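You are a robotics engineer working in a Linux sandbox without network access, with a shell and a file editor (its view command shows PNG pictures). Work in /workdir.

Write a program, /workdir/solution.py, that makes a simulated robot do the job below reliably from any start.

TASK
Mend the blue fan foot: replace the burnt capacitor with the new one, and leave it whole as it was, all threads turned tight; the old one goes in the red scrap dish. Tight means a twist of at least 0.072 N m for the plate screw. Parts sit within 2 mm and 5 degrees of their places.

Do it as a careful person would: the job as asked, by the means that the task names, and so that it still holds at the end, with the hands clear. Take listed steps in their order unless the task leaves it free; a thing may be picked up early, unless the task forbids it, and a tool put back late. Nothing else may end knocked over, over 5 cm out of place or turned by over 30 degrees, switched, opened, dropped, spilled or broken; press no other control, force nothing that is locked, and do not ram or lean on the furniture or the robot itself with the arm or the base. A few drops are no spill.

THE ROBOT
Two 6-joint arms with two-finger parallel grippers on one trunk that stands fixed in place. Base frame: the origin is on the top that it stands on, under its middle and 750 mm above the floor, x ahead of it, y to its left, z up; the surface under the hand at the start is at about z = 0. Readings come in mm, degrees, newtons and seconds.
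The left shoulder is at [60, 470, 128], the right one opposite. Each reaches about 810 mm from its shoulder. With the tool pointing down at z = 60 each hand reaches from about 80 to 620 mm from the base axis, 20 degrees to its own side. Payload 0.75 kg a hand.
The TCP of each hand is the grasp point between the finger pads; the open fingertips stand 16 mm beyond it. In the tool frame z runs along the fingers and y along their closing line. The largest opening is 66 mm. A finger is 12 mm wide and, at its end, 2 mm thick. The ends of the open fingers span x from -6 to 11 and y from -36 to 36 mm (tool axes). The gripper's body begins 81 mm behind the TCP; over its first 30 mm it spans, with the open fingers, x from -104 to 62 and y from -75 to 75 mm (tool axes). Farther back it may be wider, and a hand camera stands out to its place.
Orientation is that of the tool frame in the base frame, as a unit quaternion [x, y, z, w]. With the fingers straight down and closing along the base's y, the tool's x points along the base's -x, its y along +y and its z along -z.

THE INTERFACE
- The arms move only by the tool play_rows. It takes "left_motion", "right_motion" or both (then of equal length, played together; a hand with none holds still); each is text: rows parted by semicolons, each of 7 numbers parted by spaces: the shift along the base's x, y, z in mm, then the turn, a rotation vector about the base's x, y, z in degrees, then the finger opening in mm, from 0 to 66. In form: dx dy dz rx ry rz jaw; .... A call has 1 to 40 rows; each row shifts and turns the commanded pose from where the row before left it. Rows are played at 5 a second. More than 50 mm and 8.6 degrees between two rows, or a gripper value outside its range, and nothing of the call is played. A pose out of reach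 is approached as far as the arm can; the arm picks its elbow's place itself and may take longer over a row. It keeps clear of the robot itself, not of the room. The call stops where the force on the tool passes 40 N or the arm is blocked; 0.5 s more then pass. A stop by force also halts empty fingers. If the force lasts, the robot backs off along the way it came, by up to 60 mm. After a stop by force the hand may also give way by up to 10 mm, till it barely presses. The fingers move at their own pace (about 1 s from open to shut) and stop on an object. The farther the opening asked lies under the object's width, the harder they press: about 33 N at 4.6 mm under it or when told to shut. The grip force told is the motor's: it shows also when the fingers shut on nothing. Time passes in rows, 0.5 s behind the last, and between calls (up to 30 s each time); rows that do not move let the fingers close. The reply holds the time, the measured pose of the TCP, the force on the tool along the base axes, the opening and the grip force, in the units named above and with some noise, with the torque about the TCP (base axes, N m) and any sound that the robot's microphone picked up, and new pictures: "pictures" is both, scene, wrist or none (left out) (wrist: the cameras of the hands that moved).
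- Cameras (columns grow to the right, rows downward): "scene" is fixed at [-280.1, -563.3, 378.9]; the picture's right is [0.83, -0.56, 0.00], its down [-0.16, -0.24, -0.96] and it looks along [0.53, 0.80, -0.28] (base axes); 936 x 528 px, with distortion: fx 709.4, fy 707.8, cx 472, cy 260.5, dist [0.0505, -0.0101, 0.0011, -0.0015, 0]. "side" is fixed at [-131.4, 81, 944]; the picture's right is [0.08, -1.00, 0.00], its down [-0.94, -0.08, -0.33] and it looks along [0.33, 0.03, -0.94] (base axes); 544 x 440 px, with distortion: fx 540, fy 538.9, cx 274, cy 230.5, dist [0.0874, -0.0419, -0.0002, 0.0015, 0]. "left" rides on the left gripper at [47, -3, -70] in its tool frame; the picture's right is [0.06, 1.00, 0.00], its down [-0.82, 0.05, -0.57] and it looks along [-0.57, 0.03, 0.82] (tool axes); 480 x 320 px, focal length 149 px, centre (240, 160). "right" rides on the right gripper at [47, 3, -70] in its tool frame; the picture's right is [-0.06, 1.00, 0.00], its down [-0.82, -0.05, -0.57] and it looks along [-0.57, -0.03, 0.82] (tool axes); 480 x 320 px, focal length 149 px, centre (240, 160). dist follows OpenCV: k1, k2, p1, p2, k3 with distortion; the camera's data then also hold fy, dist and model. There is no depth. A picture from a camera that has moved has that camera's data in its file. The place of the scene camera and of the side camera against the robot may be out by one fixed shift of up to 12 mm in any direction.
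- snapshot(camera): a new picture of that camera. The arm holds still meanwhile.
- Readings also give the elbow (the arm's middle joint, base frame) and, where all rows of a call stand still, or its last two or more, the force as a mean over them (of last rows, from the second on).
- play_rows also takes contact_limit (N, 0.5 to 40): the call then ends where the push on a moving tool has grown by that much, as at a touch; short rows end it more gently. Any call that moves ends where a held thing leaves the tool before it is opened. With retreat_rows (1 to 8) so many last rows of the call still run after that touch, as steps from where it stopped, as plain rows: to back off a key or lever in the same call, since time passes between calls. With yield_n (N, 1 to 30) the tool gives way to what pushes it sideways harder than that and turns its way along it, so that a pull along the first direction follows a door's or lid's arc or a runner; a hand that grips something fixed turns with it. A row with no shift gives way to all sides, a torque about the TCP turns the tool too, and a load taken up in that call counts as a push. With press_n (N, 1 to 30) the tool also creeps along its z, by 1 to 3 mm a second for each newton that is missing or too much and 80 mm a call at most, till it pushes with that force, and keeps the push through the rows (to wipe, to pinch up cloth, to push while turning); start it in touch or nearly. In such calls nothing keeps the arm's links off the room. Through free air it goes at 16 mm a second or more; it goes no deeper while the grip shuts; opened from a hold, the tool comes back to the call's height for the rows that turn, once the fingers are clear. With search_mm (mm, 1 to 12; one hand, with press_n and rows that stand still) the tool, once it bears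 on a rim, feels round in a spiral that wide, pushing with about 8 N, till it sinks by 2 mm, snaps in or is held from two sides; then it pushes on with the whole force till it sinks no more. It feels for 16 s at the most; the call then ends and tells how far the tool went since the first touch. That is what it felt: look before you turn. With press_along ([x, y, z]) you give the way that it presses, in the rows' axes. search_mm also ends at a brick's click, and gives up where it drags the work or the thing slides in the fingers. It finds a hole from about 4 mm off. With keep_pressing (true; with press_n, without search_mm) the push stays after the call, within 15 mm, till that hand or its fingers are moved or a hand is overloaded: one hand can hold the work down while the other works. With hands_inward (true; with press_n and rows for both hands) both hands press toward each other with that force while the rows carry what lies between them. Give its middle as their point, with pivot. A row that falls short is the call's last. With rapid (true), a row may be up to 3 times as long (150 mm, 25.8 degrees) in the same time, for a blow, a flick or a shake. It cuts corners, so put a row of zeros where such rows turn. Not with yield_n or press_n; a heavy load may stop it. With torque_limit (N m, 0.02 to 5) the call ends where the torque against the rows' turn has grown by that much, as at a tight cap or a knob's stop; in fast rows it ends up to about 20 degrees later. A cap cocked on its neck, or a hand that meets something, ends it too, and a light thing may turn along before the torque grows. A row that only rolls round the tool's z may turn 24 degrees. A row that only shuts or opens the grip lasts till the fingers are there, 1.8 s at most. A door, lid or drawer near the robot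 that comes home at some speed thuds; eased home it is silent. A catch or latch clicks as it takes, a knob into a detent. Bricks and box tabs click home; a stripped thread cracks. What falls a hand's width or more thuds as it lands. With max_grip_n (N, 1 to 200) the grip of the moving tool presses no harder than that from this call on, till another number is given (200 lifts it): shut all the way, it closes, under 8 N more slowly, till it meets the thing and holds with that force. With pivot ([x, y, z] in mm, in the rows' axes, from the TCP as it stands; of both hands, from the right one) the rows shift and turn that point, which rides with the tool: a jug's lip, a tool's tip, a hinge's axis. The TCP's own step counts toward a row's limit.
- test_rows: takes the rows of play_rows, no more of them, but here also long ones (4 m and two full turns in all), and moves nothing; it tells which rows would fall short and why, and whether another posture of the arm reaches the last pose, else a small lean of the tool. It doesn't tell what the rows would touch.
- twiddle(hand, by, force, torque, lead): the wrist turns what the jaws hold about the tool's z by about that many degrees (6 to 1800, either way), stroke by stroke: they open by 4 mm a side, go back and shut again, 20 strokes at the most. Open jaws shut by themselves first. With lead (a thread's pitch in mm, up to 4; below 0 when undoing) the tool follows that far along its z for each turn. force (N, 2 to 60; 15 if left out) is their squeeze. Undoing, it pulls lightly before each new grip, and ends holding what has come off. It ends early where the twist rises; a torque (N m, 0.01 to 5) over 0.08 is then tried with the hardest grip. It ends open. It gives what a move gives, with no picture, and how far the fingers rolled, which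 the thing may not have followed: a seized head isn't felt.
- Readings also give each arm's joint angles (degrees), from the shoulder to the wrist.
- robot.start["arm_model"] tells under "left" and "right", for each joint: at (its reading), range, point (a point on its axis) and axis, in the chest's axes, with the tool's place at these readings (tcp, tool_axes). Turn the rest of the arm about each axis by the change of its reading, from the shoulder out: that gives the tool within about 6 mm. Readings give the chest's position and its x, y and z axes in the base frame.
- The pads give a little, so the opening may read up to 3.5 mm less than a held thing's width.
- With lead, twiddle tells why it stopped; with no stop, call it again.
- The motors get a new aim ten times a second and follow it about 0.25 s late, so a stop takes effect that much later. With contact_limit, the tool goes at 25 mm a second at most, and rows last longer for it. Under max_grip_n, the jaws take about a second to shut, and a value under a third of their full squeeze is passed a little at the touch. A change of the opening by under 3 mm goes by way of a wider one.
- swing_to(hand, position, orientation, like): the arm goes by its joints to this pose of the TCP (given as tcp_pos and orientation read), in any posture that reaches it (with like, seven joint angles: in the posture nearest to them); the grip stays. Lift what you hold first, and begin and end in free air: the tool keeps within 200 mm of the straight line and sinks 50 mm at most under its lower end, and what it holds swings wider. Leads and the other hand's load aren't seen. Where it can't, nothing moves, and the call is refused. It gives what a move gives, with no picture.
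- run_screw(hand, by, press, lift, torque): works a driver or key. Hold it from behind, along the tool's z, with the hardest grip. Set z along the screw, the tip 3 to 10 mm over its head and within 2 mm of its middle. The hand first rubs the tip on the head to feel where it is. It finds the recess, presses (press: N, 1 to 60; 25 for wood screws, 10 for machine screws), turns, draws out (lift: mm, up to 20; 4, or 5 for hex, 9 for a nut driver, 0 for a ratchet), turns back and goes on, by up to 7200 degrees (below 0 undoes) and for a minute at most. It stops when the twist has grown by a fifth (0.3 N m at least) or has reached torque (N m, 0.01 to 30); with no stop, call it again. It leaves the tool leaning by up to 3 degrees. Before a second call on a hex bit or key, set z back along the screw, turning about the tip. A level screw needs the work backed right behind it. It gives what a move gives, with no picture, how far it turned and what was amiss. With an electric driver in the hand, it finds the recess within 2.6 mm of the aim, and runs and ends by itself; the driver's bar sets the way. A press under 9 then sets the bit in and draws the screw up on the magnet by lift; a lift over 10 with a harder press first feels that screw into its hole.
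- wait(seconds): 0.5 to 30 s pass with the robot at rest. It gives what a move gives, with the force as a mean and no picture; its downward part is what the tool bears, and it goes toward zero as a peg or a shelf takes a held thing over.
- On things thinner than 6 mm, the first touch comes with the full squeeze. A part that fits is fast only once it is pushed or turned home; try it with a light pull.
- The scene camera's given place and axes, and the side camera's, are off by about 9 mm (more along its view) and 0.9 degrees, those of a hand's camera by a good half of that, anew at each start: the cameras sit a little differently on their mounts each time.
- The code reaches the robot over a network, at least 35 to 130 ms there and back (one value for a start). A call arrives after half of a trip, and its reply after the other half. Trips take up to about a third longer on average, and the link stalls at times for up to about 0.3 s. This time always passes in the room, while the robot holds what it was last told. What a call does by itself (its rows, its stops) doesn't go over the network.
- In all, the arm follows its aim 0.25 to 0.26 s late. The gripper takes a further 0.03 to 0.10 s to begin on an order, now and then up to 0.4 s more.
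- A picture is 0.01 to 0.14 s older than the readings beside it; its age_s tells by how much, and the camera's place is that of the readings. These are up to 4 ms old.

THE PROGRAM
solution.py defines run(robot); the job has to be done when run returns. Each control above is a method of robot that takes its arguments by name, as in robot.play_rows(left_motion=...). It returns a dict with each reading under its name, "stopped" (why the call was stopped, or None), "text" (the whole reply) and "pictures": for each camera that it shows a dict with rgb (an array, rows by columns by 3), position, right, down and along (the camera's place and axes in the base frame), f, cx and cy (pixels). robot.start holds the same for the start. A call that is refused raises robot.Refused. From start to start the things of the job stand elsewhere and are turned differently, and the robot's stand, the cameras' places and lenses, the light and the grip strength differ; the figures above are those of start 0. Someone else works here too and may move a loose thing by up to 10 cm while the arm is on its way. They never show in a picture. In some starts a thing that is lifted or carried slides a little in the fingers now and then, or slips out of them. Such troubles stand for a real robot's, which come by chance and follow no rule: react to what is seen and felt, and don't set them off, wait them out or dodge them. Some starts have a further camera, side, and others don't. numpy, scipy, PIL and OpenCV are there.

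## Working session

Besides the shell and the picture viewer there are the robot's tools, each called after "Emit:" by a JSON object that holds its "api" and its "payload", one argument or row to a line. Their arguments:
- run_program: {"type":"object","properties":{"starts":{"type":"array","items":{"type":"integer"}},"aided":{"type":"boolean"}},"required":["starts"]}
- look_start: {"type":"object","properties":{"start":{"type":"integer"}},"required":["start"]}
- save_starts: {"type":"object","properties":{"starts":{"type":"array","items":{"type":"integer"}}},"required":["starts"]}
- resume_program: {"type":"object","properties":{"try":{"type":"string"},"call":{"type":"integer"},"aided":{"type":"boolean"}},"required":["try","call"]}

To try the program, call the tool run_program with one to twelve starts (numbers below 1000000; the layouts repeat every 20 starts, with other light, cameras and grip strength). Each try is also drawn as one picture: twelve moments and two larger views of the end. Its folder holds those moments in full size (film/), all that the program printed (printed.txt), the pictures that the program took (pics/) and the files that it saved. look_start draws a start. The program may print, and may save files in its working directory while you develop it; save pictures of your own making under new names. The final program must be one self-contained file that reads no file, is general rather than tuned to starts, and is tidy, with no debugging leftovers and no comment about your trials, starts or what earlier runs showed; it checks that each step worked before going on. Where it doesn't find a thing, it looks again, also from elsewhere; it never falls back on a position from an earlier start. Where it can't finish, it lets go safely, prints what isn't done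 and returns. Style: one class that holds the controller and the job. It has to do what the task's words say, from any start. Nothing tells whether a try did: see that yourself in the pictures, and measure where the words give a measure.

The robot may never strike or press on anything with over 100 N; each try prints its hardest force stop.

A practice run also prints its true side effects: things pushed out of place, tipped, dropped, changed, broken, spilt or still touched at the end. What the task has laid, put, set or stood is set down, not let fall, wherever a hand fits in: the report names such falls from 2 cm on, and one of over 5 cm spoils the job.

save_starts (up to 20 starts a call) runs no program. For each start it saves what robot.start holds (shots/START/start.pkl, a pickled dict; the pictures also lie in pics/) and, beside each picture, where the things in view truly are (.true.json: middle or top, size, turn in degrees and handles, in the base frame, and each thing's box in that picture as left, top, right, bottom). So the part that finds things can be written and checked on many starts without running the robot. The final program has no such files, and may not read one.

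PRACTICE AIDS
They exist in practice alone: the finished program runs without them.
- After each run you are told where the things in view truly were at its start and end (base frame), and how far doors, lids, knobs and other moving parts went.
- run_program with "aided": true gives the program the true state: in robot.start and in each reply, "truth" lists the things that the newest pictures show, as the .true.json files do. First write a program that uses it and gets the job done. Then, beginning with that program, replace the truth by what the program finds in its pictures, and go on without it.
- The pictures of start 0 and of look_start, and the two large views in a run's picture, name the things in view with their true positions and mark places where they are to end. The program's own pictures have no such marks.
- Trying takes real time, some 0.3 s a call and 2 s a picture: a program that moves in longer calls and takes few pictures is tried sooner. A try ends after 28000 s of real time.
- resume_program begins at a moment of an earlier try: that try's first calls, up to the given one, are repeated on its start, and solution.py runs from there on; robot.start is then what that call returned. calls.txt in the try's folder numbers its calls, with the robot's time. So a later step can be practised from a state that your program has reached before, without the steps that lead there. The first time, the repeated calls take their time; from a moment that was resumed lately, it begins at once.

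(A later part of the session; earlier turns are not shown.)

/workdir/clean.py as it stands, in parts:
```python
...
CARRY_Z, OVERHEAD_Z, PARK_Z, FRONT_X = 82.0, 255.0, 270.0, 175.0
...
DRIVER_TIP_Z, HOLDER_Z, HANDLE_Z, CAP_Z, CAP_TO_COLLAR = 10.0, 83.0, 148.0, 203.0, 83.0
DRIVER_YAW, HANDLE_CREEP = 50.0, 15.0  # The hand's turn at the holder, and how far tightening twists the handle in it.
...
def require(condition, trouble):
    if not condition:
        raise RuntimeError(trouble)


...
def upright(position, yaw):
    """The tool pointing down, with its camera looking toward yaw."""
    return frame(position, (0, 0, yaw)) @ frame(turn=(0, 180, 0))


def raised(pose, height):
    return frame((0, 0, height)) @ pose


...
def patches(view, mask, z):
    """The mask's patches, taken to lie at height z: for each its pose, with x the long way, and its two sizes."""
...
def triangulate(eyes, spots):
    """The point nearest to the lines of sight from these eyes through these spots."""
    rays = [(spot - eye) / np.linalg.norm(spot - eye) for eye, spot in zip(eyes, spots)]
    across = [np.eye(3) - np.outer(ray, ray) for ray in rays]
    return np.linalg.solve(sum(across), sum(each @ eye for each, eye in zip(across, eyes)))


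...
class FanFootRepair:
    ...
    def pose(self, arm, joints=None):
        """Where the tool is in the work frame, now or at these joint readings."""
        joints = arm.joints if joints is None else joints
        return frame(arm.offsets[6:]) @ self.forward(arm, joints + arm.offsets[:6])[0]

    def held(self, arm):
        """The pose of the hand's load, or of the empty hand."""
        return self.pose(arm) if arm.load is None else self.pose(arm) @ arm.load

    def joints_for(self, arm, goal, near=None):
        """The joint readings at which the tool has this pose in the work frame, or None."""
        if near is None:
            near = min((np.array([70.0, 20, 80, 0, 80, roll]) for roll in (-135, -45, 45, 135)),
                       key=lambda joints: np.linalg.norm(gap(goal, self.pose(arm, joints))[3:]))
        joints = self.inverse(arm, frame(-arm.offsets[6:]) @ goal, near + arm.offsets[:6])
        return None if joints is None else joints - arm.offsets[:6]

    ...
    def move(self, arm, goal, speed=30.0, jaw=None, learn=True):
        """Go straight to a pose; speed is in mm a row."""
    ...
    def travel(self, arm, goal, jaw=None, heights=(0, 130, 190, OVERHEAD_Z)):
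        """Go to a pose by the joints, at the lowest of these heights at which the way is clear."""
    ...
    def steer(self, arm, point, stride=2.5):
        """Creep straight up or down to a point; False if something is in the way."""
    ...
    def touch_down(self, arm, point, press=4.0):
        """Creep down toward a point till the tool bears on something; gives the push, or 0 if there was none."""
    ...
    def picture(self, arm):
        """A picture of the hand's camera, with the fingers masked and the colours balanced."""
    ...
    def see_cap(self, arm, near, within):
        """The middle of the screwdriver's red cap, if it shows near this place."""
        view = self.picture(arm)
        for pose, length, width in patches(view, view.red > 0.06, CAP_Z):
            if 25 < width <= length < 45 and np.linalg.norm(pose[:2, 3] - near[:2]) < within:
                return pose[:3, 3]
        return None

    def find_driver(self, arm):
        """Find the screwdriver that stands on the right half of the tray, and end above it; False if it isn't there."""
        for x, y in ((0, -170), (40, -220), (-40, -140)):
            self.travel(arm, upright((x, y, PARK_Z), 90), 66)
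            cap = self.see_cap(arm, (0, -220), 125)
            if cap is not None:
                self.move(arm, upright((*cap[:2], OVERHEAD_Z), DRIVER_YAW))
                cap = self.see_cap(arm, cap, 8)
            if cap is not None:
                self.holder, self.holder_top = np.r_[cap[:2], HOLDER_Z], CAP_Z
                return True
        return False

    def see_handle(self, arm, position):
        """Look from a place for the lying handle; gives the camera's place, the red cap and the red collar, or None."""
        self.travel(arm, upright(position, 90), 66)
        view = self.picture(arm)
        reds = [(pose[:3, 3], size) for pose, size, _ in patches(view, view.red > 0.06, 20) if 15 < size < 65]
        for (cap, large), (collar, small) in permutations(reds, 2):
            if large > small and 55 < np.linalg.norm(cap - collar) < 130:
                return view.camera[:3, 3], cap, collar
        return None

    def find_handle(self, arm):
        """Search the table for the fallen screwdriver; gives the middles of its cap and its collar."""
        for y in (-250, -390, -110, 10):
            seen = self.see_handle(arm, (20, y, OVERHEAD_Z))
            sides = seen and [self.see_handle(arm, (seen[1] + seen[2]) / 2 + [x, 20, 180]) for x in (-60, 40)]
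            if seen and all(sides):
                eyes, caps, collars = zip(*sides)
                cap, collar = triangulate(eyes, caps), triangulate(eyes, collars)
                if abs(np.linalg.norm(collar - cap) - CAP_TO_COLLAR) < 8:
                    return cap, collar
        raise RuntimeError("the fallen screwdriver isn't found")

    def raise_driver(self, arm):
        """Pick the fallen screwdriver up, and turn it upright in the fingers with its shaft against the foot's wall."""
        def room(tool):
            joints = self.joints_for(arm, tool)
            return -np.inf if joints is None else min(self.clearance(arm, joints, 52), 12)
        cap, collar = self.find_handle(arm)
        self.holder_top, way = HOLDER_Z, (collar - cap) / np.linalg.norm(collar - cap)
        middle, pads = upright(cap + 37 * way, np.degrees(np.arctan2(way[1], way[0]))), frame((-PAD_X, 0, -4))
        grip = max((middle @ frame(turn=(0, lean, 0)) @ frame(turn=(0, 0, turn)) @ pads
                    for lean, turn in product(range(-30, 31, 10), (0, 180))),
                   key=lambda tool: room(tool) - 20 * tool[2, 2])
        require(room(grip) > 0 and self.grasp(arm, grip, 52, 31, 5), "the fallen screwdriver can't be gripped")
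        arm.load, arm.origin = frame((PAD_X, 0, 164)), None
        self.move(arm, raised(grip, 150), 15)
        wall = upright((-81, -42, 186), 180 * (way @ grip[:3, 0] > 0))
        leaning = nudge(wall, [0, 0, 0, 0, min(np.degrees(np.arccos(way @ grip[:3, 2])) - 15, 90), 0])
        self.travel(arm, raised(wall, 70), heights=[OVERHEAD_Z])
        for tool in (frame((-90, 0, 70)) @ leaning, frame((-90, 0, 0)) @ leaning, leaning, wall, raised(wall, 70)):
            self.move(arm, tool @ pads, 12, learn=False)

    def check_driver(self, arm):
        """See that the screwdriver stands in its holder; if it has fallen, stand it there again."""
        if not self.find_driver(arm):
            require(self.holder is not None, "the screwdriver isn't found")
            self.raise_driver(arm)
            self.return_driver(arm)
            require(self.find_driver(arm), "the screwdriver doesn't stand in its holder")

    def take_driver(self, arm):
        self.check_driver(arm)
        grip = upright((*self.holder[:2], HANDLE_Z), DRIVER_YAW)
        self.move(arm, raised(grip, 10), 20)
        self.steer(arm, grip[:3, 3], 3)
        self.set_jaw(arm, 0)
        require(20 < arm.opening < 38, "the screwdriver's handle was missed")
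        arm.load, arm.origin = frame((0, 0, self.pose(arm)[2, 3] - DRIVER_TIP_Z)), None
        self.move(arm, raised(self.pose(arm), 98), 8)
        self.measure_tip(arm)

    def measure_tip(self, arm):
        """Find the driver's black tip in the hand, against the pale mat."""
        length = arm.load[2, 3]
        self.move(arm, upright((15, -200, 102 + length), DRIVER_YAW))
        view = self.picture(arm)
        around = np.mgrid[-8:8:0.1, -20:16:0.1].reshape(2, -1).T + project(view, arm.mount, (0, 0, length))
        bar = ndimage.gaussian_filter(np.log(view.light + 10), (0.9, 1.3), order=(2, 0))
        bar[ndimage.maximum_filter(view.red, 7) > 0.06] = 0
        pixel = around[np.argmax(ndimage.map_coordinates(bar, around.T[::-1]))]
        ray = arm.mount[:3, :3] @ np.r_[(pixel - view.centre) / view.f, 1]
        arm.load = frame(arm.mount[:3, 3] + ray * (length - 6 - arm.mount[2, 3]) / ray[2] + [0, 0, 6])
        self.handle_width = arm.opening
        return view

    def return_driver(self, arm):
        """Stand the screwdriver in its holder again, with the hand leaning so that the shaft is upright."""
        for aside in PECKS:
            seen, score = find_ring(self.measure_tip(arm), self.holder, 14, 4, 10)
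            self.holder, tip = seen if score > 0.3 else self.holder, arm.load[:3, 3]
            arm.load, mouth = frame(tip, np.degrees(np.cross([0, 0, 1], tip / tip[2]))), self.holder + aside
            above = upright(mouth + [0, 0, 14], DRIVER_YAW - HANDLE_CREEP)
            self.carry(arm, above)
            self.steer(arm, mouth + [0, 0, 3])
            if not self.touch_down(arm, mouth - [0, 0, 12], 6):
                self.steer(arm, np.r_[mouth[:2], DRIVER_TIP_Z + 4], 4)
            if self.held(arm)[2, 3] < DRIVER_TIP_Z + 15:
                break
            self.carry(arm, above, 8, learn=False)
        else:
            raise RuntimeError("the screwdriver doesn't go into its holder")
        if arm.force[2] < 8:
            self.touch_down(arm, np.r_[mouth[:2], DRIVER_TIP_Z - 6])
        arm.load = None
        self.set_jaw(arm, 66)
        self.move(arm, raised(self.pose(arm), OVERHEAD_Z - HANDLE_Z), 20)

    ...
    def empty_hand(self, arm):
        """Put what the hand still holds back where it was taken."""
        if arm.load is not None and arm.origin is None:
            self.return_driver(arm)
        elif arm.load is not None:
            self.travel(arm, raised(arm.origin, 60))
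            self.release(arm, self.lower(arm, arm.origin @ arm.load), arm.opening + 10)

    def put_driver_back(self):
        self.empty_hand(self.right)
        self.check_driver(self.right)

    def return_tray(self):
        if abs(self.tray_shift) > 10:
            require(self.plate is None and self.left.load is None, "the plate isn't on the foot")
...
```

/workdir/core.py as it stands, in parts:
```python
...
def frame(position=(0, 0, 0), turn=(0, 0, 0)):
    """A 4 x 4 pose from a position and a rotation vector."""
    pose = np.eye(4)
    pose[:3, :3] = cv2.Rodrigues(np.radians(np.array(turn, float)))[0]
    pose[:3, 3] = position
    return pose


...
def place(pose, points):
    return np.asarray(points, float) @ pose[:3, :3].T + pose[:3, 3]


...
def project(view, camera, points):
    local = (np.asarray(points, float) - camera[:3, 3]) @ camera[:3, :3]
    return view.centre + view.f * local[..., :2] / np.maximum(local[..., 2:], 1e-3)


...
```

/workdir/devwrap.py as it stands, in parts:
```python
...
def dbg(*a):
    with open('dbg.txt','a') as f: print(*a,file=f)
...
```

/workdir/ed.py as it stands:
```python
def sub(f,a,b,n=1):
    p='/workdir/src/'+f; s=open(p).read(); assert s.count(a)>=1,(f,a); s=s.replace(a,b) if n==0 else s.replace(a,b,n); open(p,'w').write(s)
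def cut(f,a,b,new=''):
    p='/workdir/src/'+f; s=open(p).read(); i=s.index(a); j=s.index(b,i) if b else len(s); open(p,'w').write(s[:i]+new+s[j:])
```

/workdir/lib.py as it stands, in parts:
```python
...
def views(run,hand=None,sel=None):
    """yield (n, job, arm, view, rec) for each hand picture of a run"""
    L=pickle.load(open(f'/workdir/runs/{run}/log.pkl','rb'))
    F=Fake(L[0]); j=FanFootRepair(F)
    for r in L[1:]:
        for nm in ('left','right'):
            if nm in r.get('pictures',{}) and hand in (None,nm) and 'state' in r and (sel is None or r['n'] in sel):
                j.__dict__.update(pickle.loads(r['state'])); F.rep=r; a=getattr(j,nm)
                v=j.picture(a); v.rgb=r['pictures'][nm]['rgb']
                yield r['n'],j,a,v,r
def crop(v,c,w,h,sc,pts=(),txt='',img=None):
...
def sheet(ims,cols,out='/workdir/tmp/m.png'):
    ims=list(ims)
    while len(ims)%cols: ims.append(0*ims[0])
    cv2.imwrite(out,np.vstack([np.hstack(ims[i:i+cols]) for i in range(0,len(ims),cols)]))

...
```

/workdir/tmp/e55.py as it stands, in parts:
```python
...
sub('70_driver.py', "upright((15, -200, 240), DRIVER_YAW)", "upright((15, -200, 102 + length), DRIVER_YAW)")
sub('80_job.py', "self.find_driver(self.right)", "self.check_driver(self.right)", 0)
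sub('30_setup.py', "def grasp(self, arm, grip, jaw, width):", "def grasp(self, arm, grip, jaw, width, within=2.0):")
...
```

View /workdir/tmp/m.png

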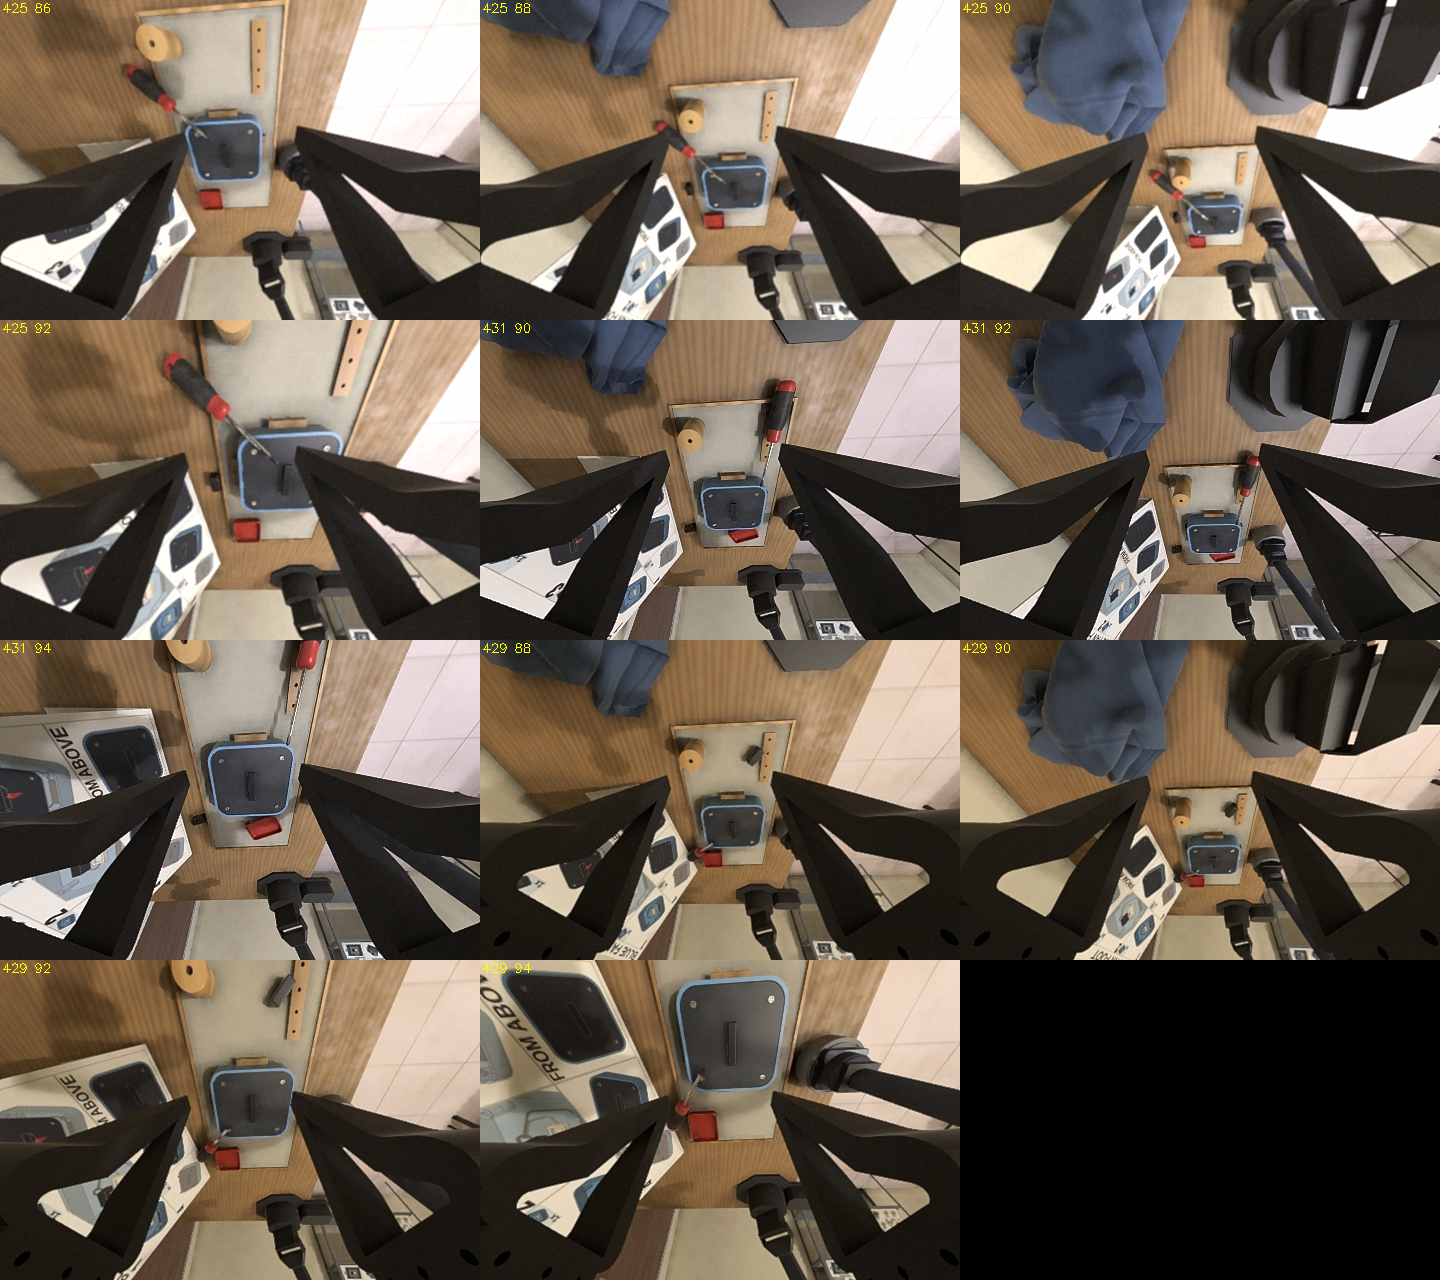

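```bash
cd /workdir && cat > tmp/v3.py <<'E'
from lib import *
ims=[];D=[]
for s in (423,424,425,426,427,428,429,431,434,436):
    run='051_start%d'%s
    ns=[int(l.split()[0][1:]) for l in open(f'runs/{run}/dbg.txt') if ' reds ' in l]
    seen=set()
    for n,j,a,v,r in views(run,'right',ns):
        T={t['name'][:7]:t for t in r['truth']}
        if 'blue fa' in T: foot=T['blue fa']
        if 'cross s' not in T: continue
        t=T['cross s']; W=np.linalg.inv(frame((*foot['centre'][:2],0),(0,0,foot['yaw']+90)))
        c=place(W,t['centre']); h=place(W,t['handles'][0])
        key=(tuple(np.round(np.array(t['centre'])/8)),tuple(np.round(v.camera[:3,3]/25)))
        if key in seen: continue
        seen.add(key); D.append((s,n,v,c,h,pickle.dumps((j.right,j.holder))))
pickle.dump(D,open('tmp/hd.pkl','wb')); print(len(D))
last=None;k=0
for s,n,v,c,h,_ in D:
    p=project(v,v.camera,h)
    if not(20<p[0]<460 and 10<p[1]<310): continue
    key=(s,round(c[0]/10)); k=k+1 if key==last else 0; last=key
    if k>1: continue
    ims+= [crop(v,p,110,110,1.6,txt='%d %d'%(s,n)),crop(v,p,110,110,1.6,img=np.dstack([(v.red>.06)*255,(v.red>.11)*255,(v.red>.16)*255]))]
sheet(ims[:56],8)
E
./py tmp/v3.py
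```

```text
97
```

View /workdir/tmp/m.png

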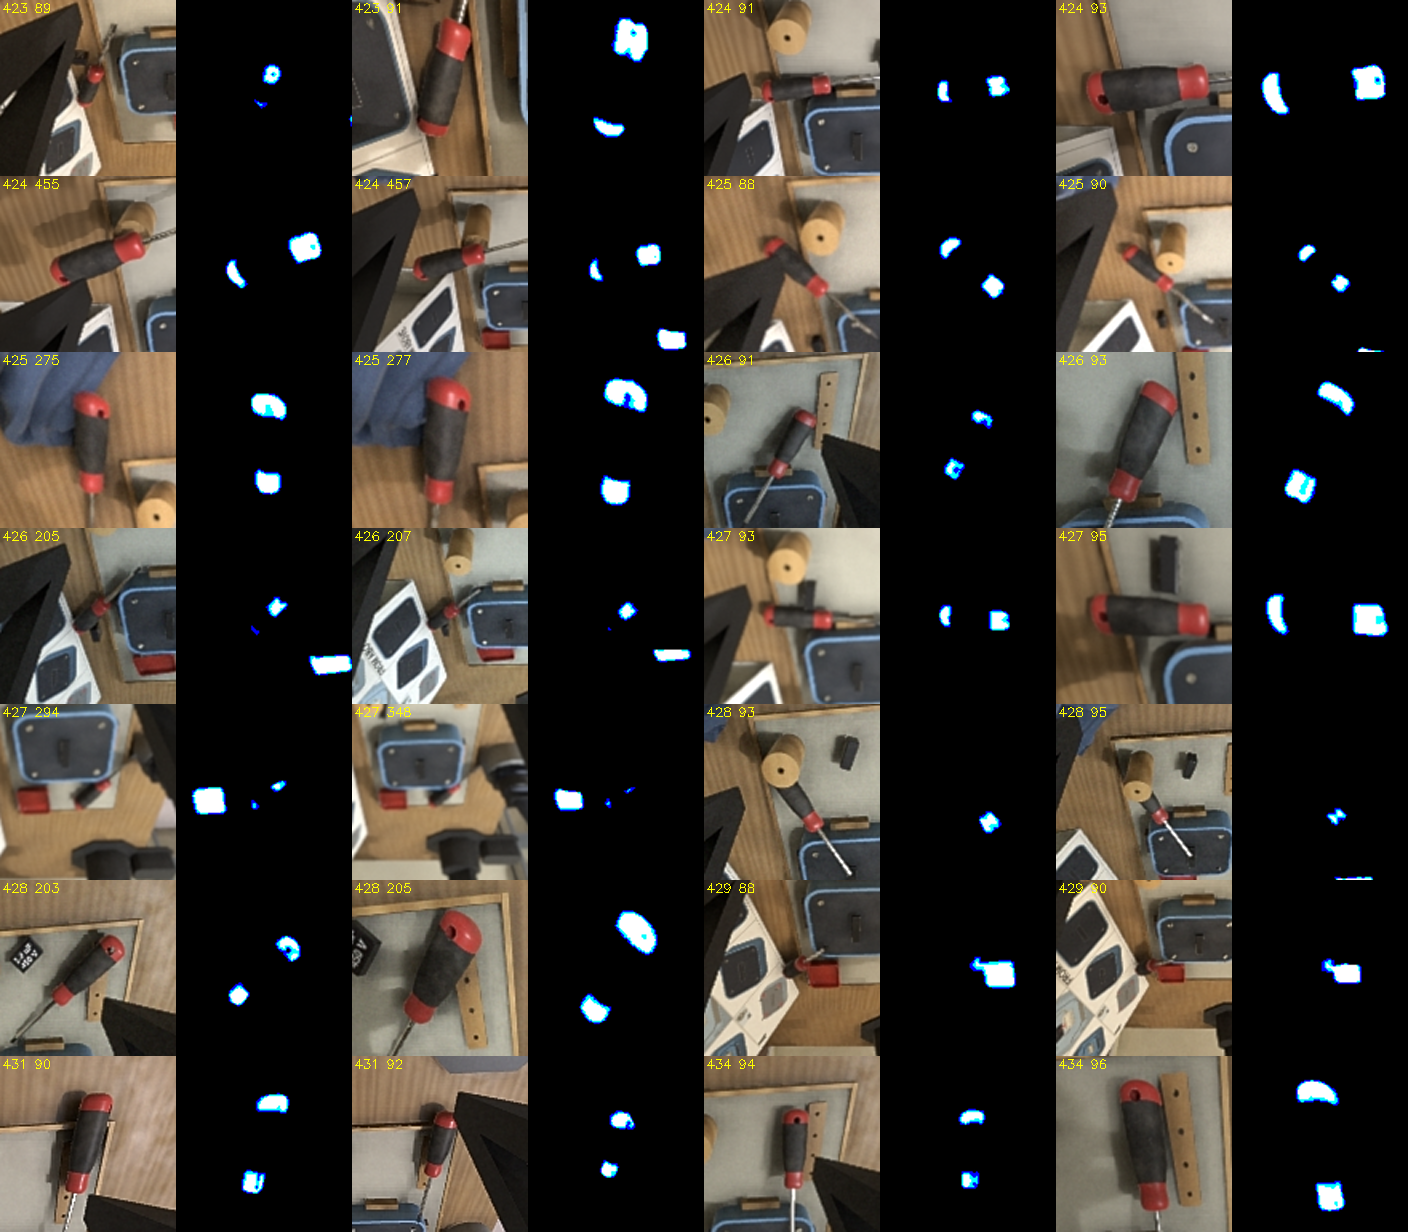

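```bash
cd /workdir && ls runs/051_start428/film | tail -4; grep -E " in \[|RESCUED|tip|^\[ +[0-9.]+ -2" runs/051_start428/dbg.txt runs/051_start426/dbg.txt runs/051_start434/dbg.txt | cut -c15-150; grep -h " in \[" runs/045_start*/dbg.txt; cat > tmp/v4.py <<'E'
from lib import *
ims=[]
for run,lo,hi in (('051_start428',110,174),('051_start428',215,290),('051_start427',200,266)):
    L=[(n,v) for n,j,a,v,r in views(run,'right',range(lo,hi))]
    for n,v in [L[0]]+L[-2:]: ims.append(crop(v,(240,110),300,220,1.5,txt=run[-3:]+' %d'%n))
sheet(ims[:12],3)
E
./py tmp/v4.py
```

```text
08_251s.png
09_298s.png
10_368s.png
11_443s.png
428/dbg.txt:#77 tip [ -0.11  -1.91 137.80] 27.2
428/dbg.txt:#119 tip [ 26.11   1.40 164.00] 28.8
428/dbg.txt:[  74.45 -202.84   83.00] 0.5494909286499023 [ 26.11   1.40 164.00]
428/dbg.txt:#159 in [  74.15 -202.57   14.33] [2.80 1.00 1.70] cross s 279 -241 116 y19 t86
428/dbg.txt:#173 RESCUED True cross s 281 -239 106 y22 t86 | blue fa 189 -43 30 y-89 t0
428/dbg.txt:#187 tip [  7.64   7.52 136.90] 22.5
428/dbg.txt:#226 tip [ 24.43  -4.78 164.00] 31.2
428/dbg.txt:[  73.71 -202.79   83.00] 0.47442224621772766 [ 24.43  -4.78 164.00]
428/dbg.txt:#267 in [  73.82 -202.66   14.22] [2.80 1.80 2.30] cross s 277 -235 118 y36 t69
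428/dbg.txt:#286 RESCUED True cross s 280 -234 106 y39 t68 | blue fa 188 -43 30 y-89 t0
426/dbg.txt:#75 tip [  0.37  -2.46 136.72] 27.4
426/dbg.txt:#126 tip [  0.43  -1.24 164.00] 28.8
426/dbg.txt:[  74.36 -203.25   83.00] 0.5812584161758423 [  0.43  -1.24 164.00]
426/dbg.txt:#169 in [  81.37 -198.63   18.42] [ 8.80  6.10 14.50] cross s 265 -255 117 y-25 t87
426/dbg.txt:#175 RESCUED True cross s 267 -255 112 y-47 t87 | blue fa 187 -48 30 y-89 t0
426/dbg.txt:#189 tip [  1.57   1.16 137.05] 23.8
426/dbg.txt:#298 RESCUED False cross s 295 -80 24 y-133 t159 | blue fa 187 -48 30 y-89 t0
434/dbg.txt:#78 tip [ -1.31  -1.98 138.01] 27.4
434/dbg.txt:#116 tip [  1.98   0.38 164.00] 31.4
434/dbg.txt:[  75.07 -203.62   83.00] 0.6594216227531433 [  1.98   0.38 164.00]
434/dbg.txt:#161 in [  75.94 -202.65   16.08] [-2.40 -0.80 14.20] cross s 263 -248 112 y-148 t85
434/dbg.txt:#167 RESCUED True cross s 263 -248 112 y-146 t85 | blue fa 185 -44 30 y-89 t0
434/dbg.txt:#180 tip [  5.92  -0.77 138.45] 27.6
434/dbg.txt:#279 RESCUED False blue fa 185 -44 30 y-89 t0 | cross s 296 -26 26 y-76 t41
#751 in [  72.33 -206.42   14.18] [-0.50  1.40  1.10] cross s 268 -253 117 y161 t87
#659 in [  75.56 -204.73   13.60] [ 2.50 -1.30  1.50] cross s 260 -250 115 y180 t87
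#747 in [  74.14 -204.23   13.54] [ 4.70 -2.50  4.50] cross s 259 -258 115 y173 t88
#695 in [  74.16 -205.30   14.57] [ 0.60 -0.90  1.40] cross s 259 -246 118 y172 t87
#702 in [  81.01 -201.87   14.35] [4.60 0.70 6.00] cross s 258 -247 117 y158 t88
#694 in [  75.09 -204.78   13.91] [0.70 0.80 0.50] cross s 258 -247 116 y162 t87
#669 in [  77.57 -203.26   14.18] [0.10 0.00 0.40] cross s 257 -246 117 y174 t87
#724 in [  77.29 -203.65   14.36] [2.70 6.00 3.70] cross s 268 -249 117 y161 t88
#742 in [  77.90 -203.95   13.76] [-0.10  0.50  0.90] cross s 259 -242 116 y170 t87
#813 in [  74.53 -202.93   14.63] [5.90 9.00 8.00] cross s 259 -249 117 y118 t87
#649 in [  71.76 -206.06   14.27] [3.40 3.40 0.50] cross s 260 -250 117 y162 t87
```

View /workdir/tmp/m.png

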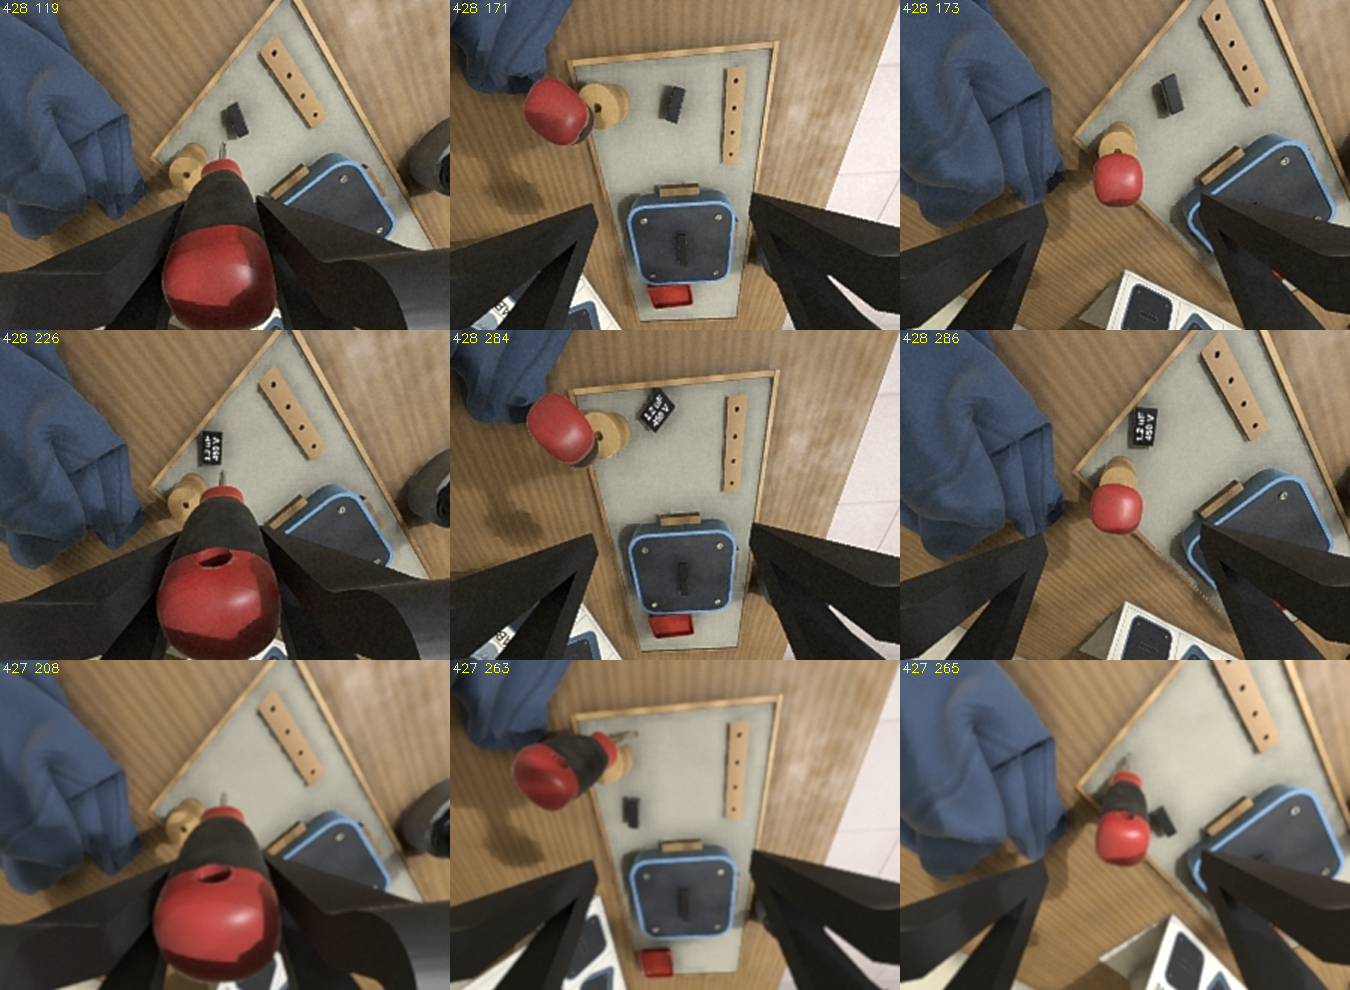

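```bash
cd /workdir && cat ed.py && diff <(cat src/70_driver.py) <(cat src_045/70_driver.py) | wc -l; cat > tmp/v5.py <<'E'
from lib import *
ims=[]
for run in ('051_start428','051_start427','051_start424','051_start426','051_start434'):
    T={int(l.split()[0][1:]):l for l in open(f'runs/{run}/dbg.txt') if ' tip ' in l}
    for n,j,a,v,r in views(run,'right',T):
        tip=a.load[:3,3]; p=project(v,a.mount,tip-[0,0,6])
        ims.append(crop(v,(240,105),70,80,2.5,pts=[p],txt=run[-3:]+' %d x%.0f'%(n,tip[0])))
sheet(ims[:24],8)
E
./py tmp/v5.py
```

```text
def sub(f,a,b,n=1):
    p='/workdir/src/'+f; s=open(p).read(); assert s.count(a)>=1,(f,a); s=s.replace(a,b) if n==0 else s.replace(a,b,n); open(p,'w').write(s)
def cut(f,a,b,new=''):
    p='/workdir/src/'+f; s=open(p).read(); i=s.index(a); j=s.index(b,i) if b else len(s); open(p,'w').write(s[:i]+new+s[j:])
107
```

View /workdir/tmp/m.png

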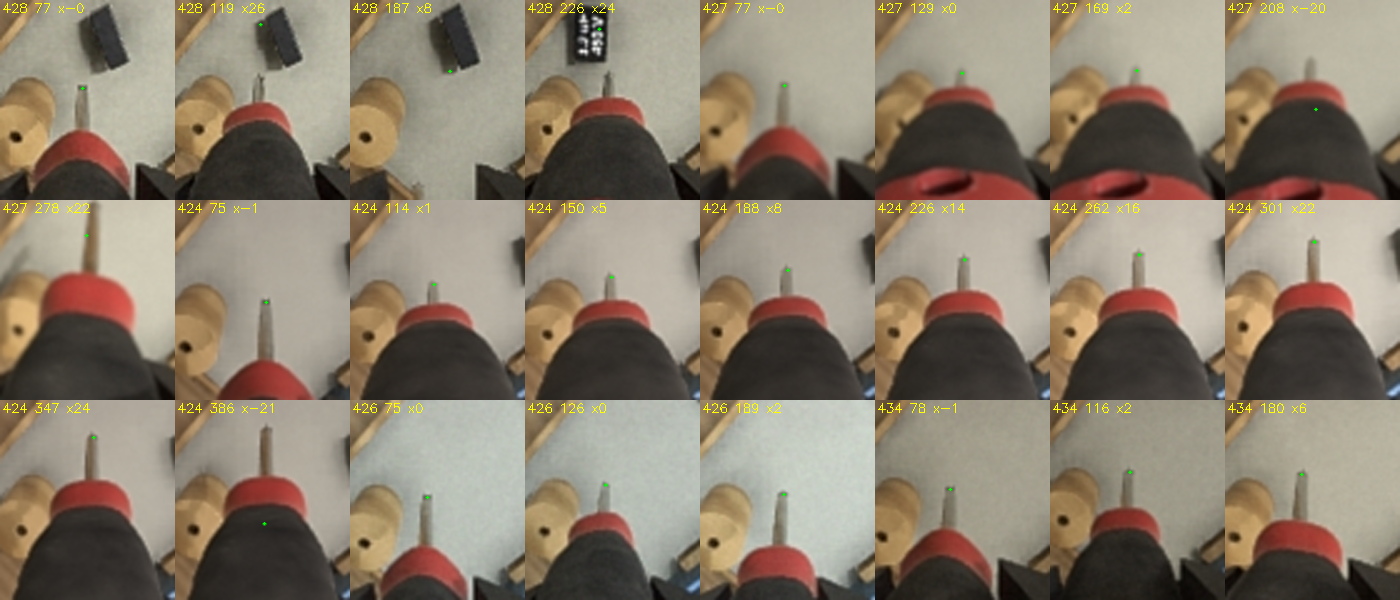

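```bash
cd /workdir && cp -r src src_051 && cat > tmp/e60.py <<'E'
from ed import *
f='70_driver.py'
cut(f,'    def find_driver(','    def raise_driver(','''    def find_driver(self, arm):
        """The cap of the screwdriver that stands on the right half of the tray, or None; the hand ends above it."""
        for x, y in ((0, -170), (40, -220), (-40, -140)):
            self.travel(arm, upright((x, y, PARK_Z), 90), 66)
            cap = self.see_cap(arm, (0, -220), 125)
            if cap is not None:
                self.move(arm, upright((*cap[:2], OVERHEAD_Z), DRIVER_YAW))
                cap = self.see_cap(arm, cap, 8)
            if cap is not None:
                self.holder = np.r_[cap[:2], HOLDER_Z] if self.holder is None else self.holder
                self.holder_top = CAP_Z
                return cap
        return None

    def see_reds(self, arm, position):
        """Look from as near a place as the arm gets; gives the camera's place and small red spots, flattest first."""
        inward = (arm.points[1] + arm.offsets[6:] - position) * [1, 1, 0]
        for share in np.arange(0, 0.4, 0.03):
            tool = upright(position + share * inward, 90)
            joints = self.joints_for(arm, tool)
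            if joints is not None and joints[2] > 20:
                break
        self.travel(arm, tool, 66)
        view = self.picture(arm)
        reds = sorted(patches(view, view.red > 0.06, 20), key=lambda patch: patch[2] / patch[1])
        dbg('#%d' % self.robot.n, 'reds', [(p[:2, 3], round(a), round(b)) for p, a, b in reds])
        return view.camera[:3, 3], [pose[:3, 3] for pose, size, _ in reds if 15 < size < 55 and max(pose[:2, 3]) < 200]

    def find_handle(self, arm):
        """Search the table for the fallen screwdriver; gives the middles of its flat cap and its square collar."""
        for x, y in ((20, -250), (60, -110), (-40, -390), (-40, -180), (20, 10)):
            for spot in self.see_reds(arm, np.array([x, y, OVERHEAD_Z]))[1][:3]:
                eyes, seen = zip(*(self.see_reds(arm, spot + [aside, -5, 190]) for aside in (-55, 35)))
                ends = [[red for red in reds if np.linalg.norm(red - spot) < 125] for reds in seen]
                if len(ends[0]) == len(ends[1]) == 2:
                    cap, collar = (triangulate(eyes, spots) for spots in zip(*ends))
                    dbg(cap, collar, np.linalg.norm(collar - cap))
                    if abs(np.linalg.norm(collar - cap) - CAP_TO_COLLAR) < 8 and max(cap[2], collar[2]) < 90:
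                        return cap, collar
        raise RuntimeError("the fallen screwdriver isn't found")

''')
cut(f,'    def check_driver(','        self.move(arm, raised(grip, 10), 20)','''    def check_driver(self, arm):
        """Find the standing screwdriver and give its cap; if it has fallen, stand it in its holder first."""
        cap = self.find_driver(arm)
        if cap is None and self.holder is not None:
            self.raise_driver(arm)
            self.return_driver(arm)
            cap = self.find_driver(arm)
        require(cap is not None, "the screwdriver isn't seen in its holder")
        return cap

    def take_driver(self, arm):
        grip = upright((*self.check_driver(arm)[:2], HANDLE_Z), DRIVER_YAW)
''')
sub(f,'bar[ndimage.maximum_filter(view.red, 7) > 0.06] = 0','bar[ndimage.maximum_filter(view.red, (27, 7), origin=(10, 0)) > 0.06] = 0  # The collar, and the grip under it.')
sub(f,'''                self.steer(arm, np.r_[mouth[:2], DRIVER_TIP_Z + 4], 4)
''','''                self.sink_driver(arm, mouth)
''')
sub(f,'''    def return_driver(self, arm):''','''    def sink_driver(self, arm, aim):
        """Lower the shaft down the holder's bore; where it jams, the hand goes the way that the bore pushes it."""
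        for _ in range(4):
            self.steer(arm, np.r_[aim[:2], DRIVER_TIP_Z + 4], 4)
            if self.held(arm)[2, 3] < DRIVER_TIP_Z + 15:
                return
            self.move(arm, frame((self.held(arm)[:3, 3] - aim) * [0.7, 0.7, 0]) @ self.pose(arm), learn=False)
            aim = self.held(arm)[:3, 3]
            dbg('#%d' % self.robot.n, 'jam', aim, arm.force)

    def return_driver(self, arm):''')
sub(f,"self.touch_down(arm, np.r_[mouth[:2], DRIVER_TIP_Z - 6])","self.touch_down(arm, np.r_[self.held(arm)[:2, 3], DRIVER_TIP_Z - 6])")
sub('80_job.py','''        self.empty_hand(self.right)
        self.check_driver(self.right)
''','''        self.empty_hand(self.right)
        if np.linalg.norm((self.check_driver(self.right) - self.holder)[:2]) > 19:
            self.take_driver(self.right)
            raise RuntimeError("the screwdriver stood beside its holder")
''')
E
PYTHONPATH=. python3 tmp/e60.py && ./mk.sh && python3 chk.py clean.py; cat > tmp/v6.py <<'E'
from lib import *
a=np.zeros((40,1));a[10]=1;print(np.nonzero(ndimage.maximum_filter(a,(27,1),origin=(10,0)))[0][[0,-1]])
D=pickle.load(open('tmp/hd.pkl','rb'))
out=[]
for s,n,v,c,h,_ in D:
    way=(c-h)/np.linalg.norm(c-h)
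    P=[p for p in sorted(patches(v,v.red>.06,20),key=lambda p:p[2]/p[1]) if 15<p[1]<55 and np.linalg.norm(p[0][:2,3]-h[:2])<80]
    if len(P)==2 and np.linalg.norm(v.camera[:2,3]-h[:2])<130: out.append('%d/%d %s %.2f %.2f'%(s,n,(P[1][0][:3,3]-P[0][0][:3,3])@way>0,P[0][2]/P[0][1],P[1][2]/P[1][1]))
print('; '.join(out))
for run in sorted(glob.glob('runs/045_start*'))+['runs/051_start426','runs/051_start427','runs/051_start428','runs/051_start434']:
    L=pickle.load(open(run+'/log.pkl','rb')); H=[]
    for r in L[40:]:
        if 'state' in r and r.get('pictures'):
            h=pickle.loads(r['state'])['holder']
            if h is not None and (not H or (h!=H[-1]).any()): H.append(h)
    print(run[-3:],' '.join('(%.0f %.0f)'%tuple(h[:2]) for h in H))
E
./py tmp/v6.py
```

```text
no attr set() | once ['permutations']
long []
[ 0 33]
423/91 True 0.57 0.98; 424/93 True 0.59 0.94; 424/95 True 0.53 0.97; 425/92 True 0.48 0.88; 425/94 True 0.52 0.78; 425/123 True 0.52 0.80; 425/151 True 0.47 0.89; 425/277 True 0.56 0.96; 425/279 True 0.54 0.91; 426/93 True 0.49 0.92; 426/95 True 0.45 0.96; 426/99 True 0.48 0.91; 426/101 True 0.44 0.92; 426/103 True 0.45 0.90; 426/213 True 0.51 1.00; 427/95 True 0.55 0.79; 427/97 True 0.55 0.91; 427/105 True 0.56 0.90; 428/97 True 0.47 0.85; 428/99 True 0.47 0.88; 428/101 True 0.46 0.89; 428/203 True 0.55 0.97; 428/205 True 0.63 0.97; 428/207 True 0.54 0.96; 434/94 True 0.54 0.83; 434/96 True 0.43 1.00; 434/98 True 0.46 0.90; 436/96 True 0.54 0.95; 436/98 True 0.54 0.99; 436/124 True 0.54 1.00; 436/126 True 0.52 0.99; 436/157 True 0.53 0.97; 436/159 True 0.52 1.00; 436/193 True 0.54 0.99; 436/195 True 0.53 0.94; 436/232 True 0.56 0.99; 436/234 True 0.53 0.96
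404 (73 -205) (77 -206) (72 -207) (71 -209)
405 (72 -205) (70 -205) (75 -204) (74 -202)
406 (72 -204) (76 -204) (73 -204) (65 -205)
410 (72 -207) (75 -206) (74 -205) (73 -206)
412 (73 -205) (81 -202) (80 -203) (74 -205)
413 (73 -205) (77 -207)
415 (73 -206) (75 -205) (75 -205) (74 -206)
417 (74 -205) (77 -205) (78 -204) (79 -203)
418 (75 -204) (80 -204) (77 -205) (72 -210)
420 (72 -204) (76 -203) (78 -204) (77 -204)
421 (72 -205) (71 -206) (76 -204) (74 -205) (71 -210)
422 (73 -207) (70 -207) (71 -206) (72 -206)
426 (72 -204) (72 -204) (74 -203) (77 -205) (76 -205)
427 (72 -205) (72 -205) (72 -206) (71 -206) (72 -205)
428 (72 -205) (72 -204) (74 -203) (62 -210) (62 -210) (74 -203) (59 -215)
434 (73 -205) (73 -205) (75 -204) (78 -201) (78 -201)
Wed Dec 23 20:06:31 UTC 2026
```

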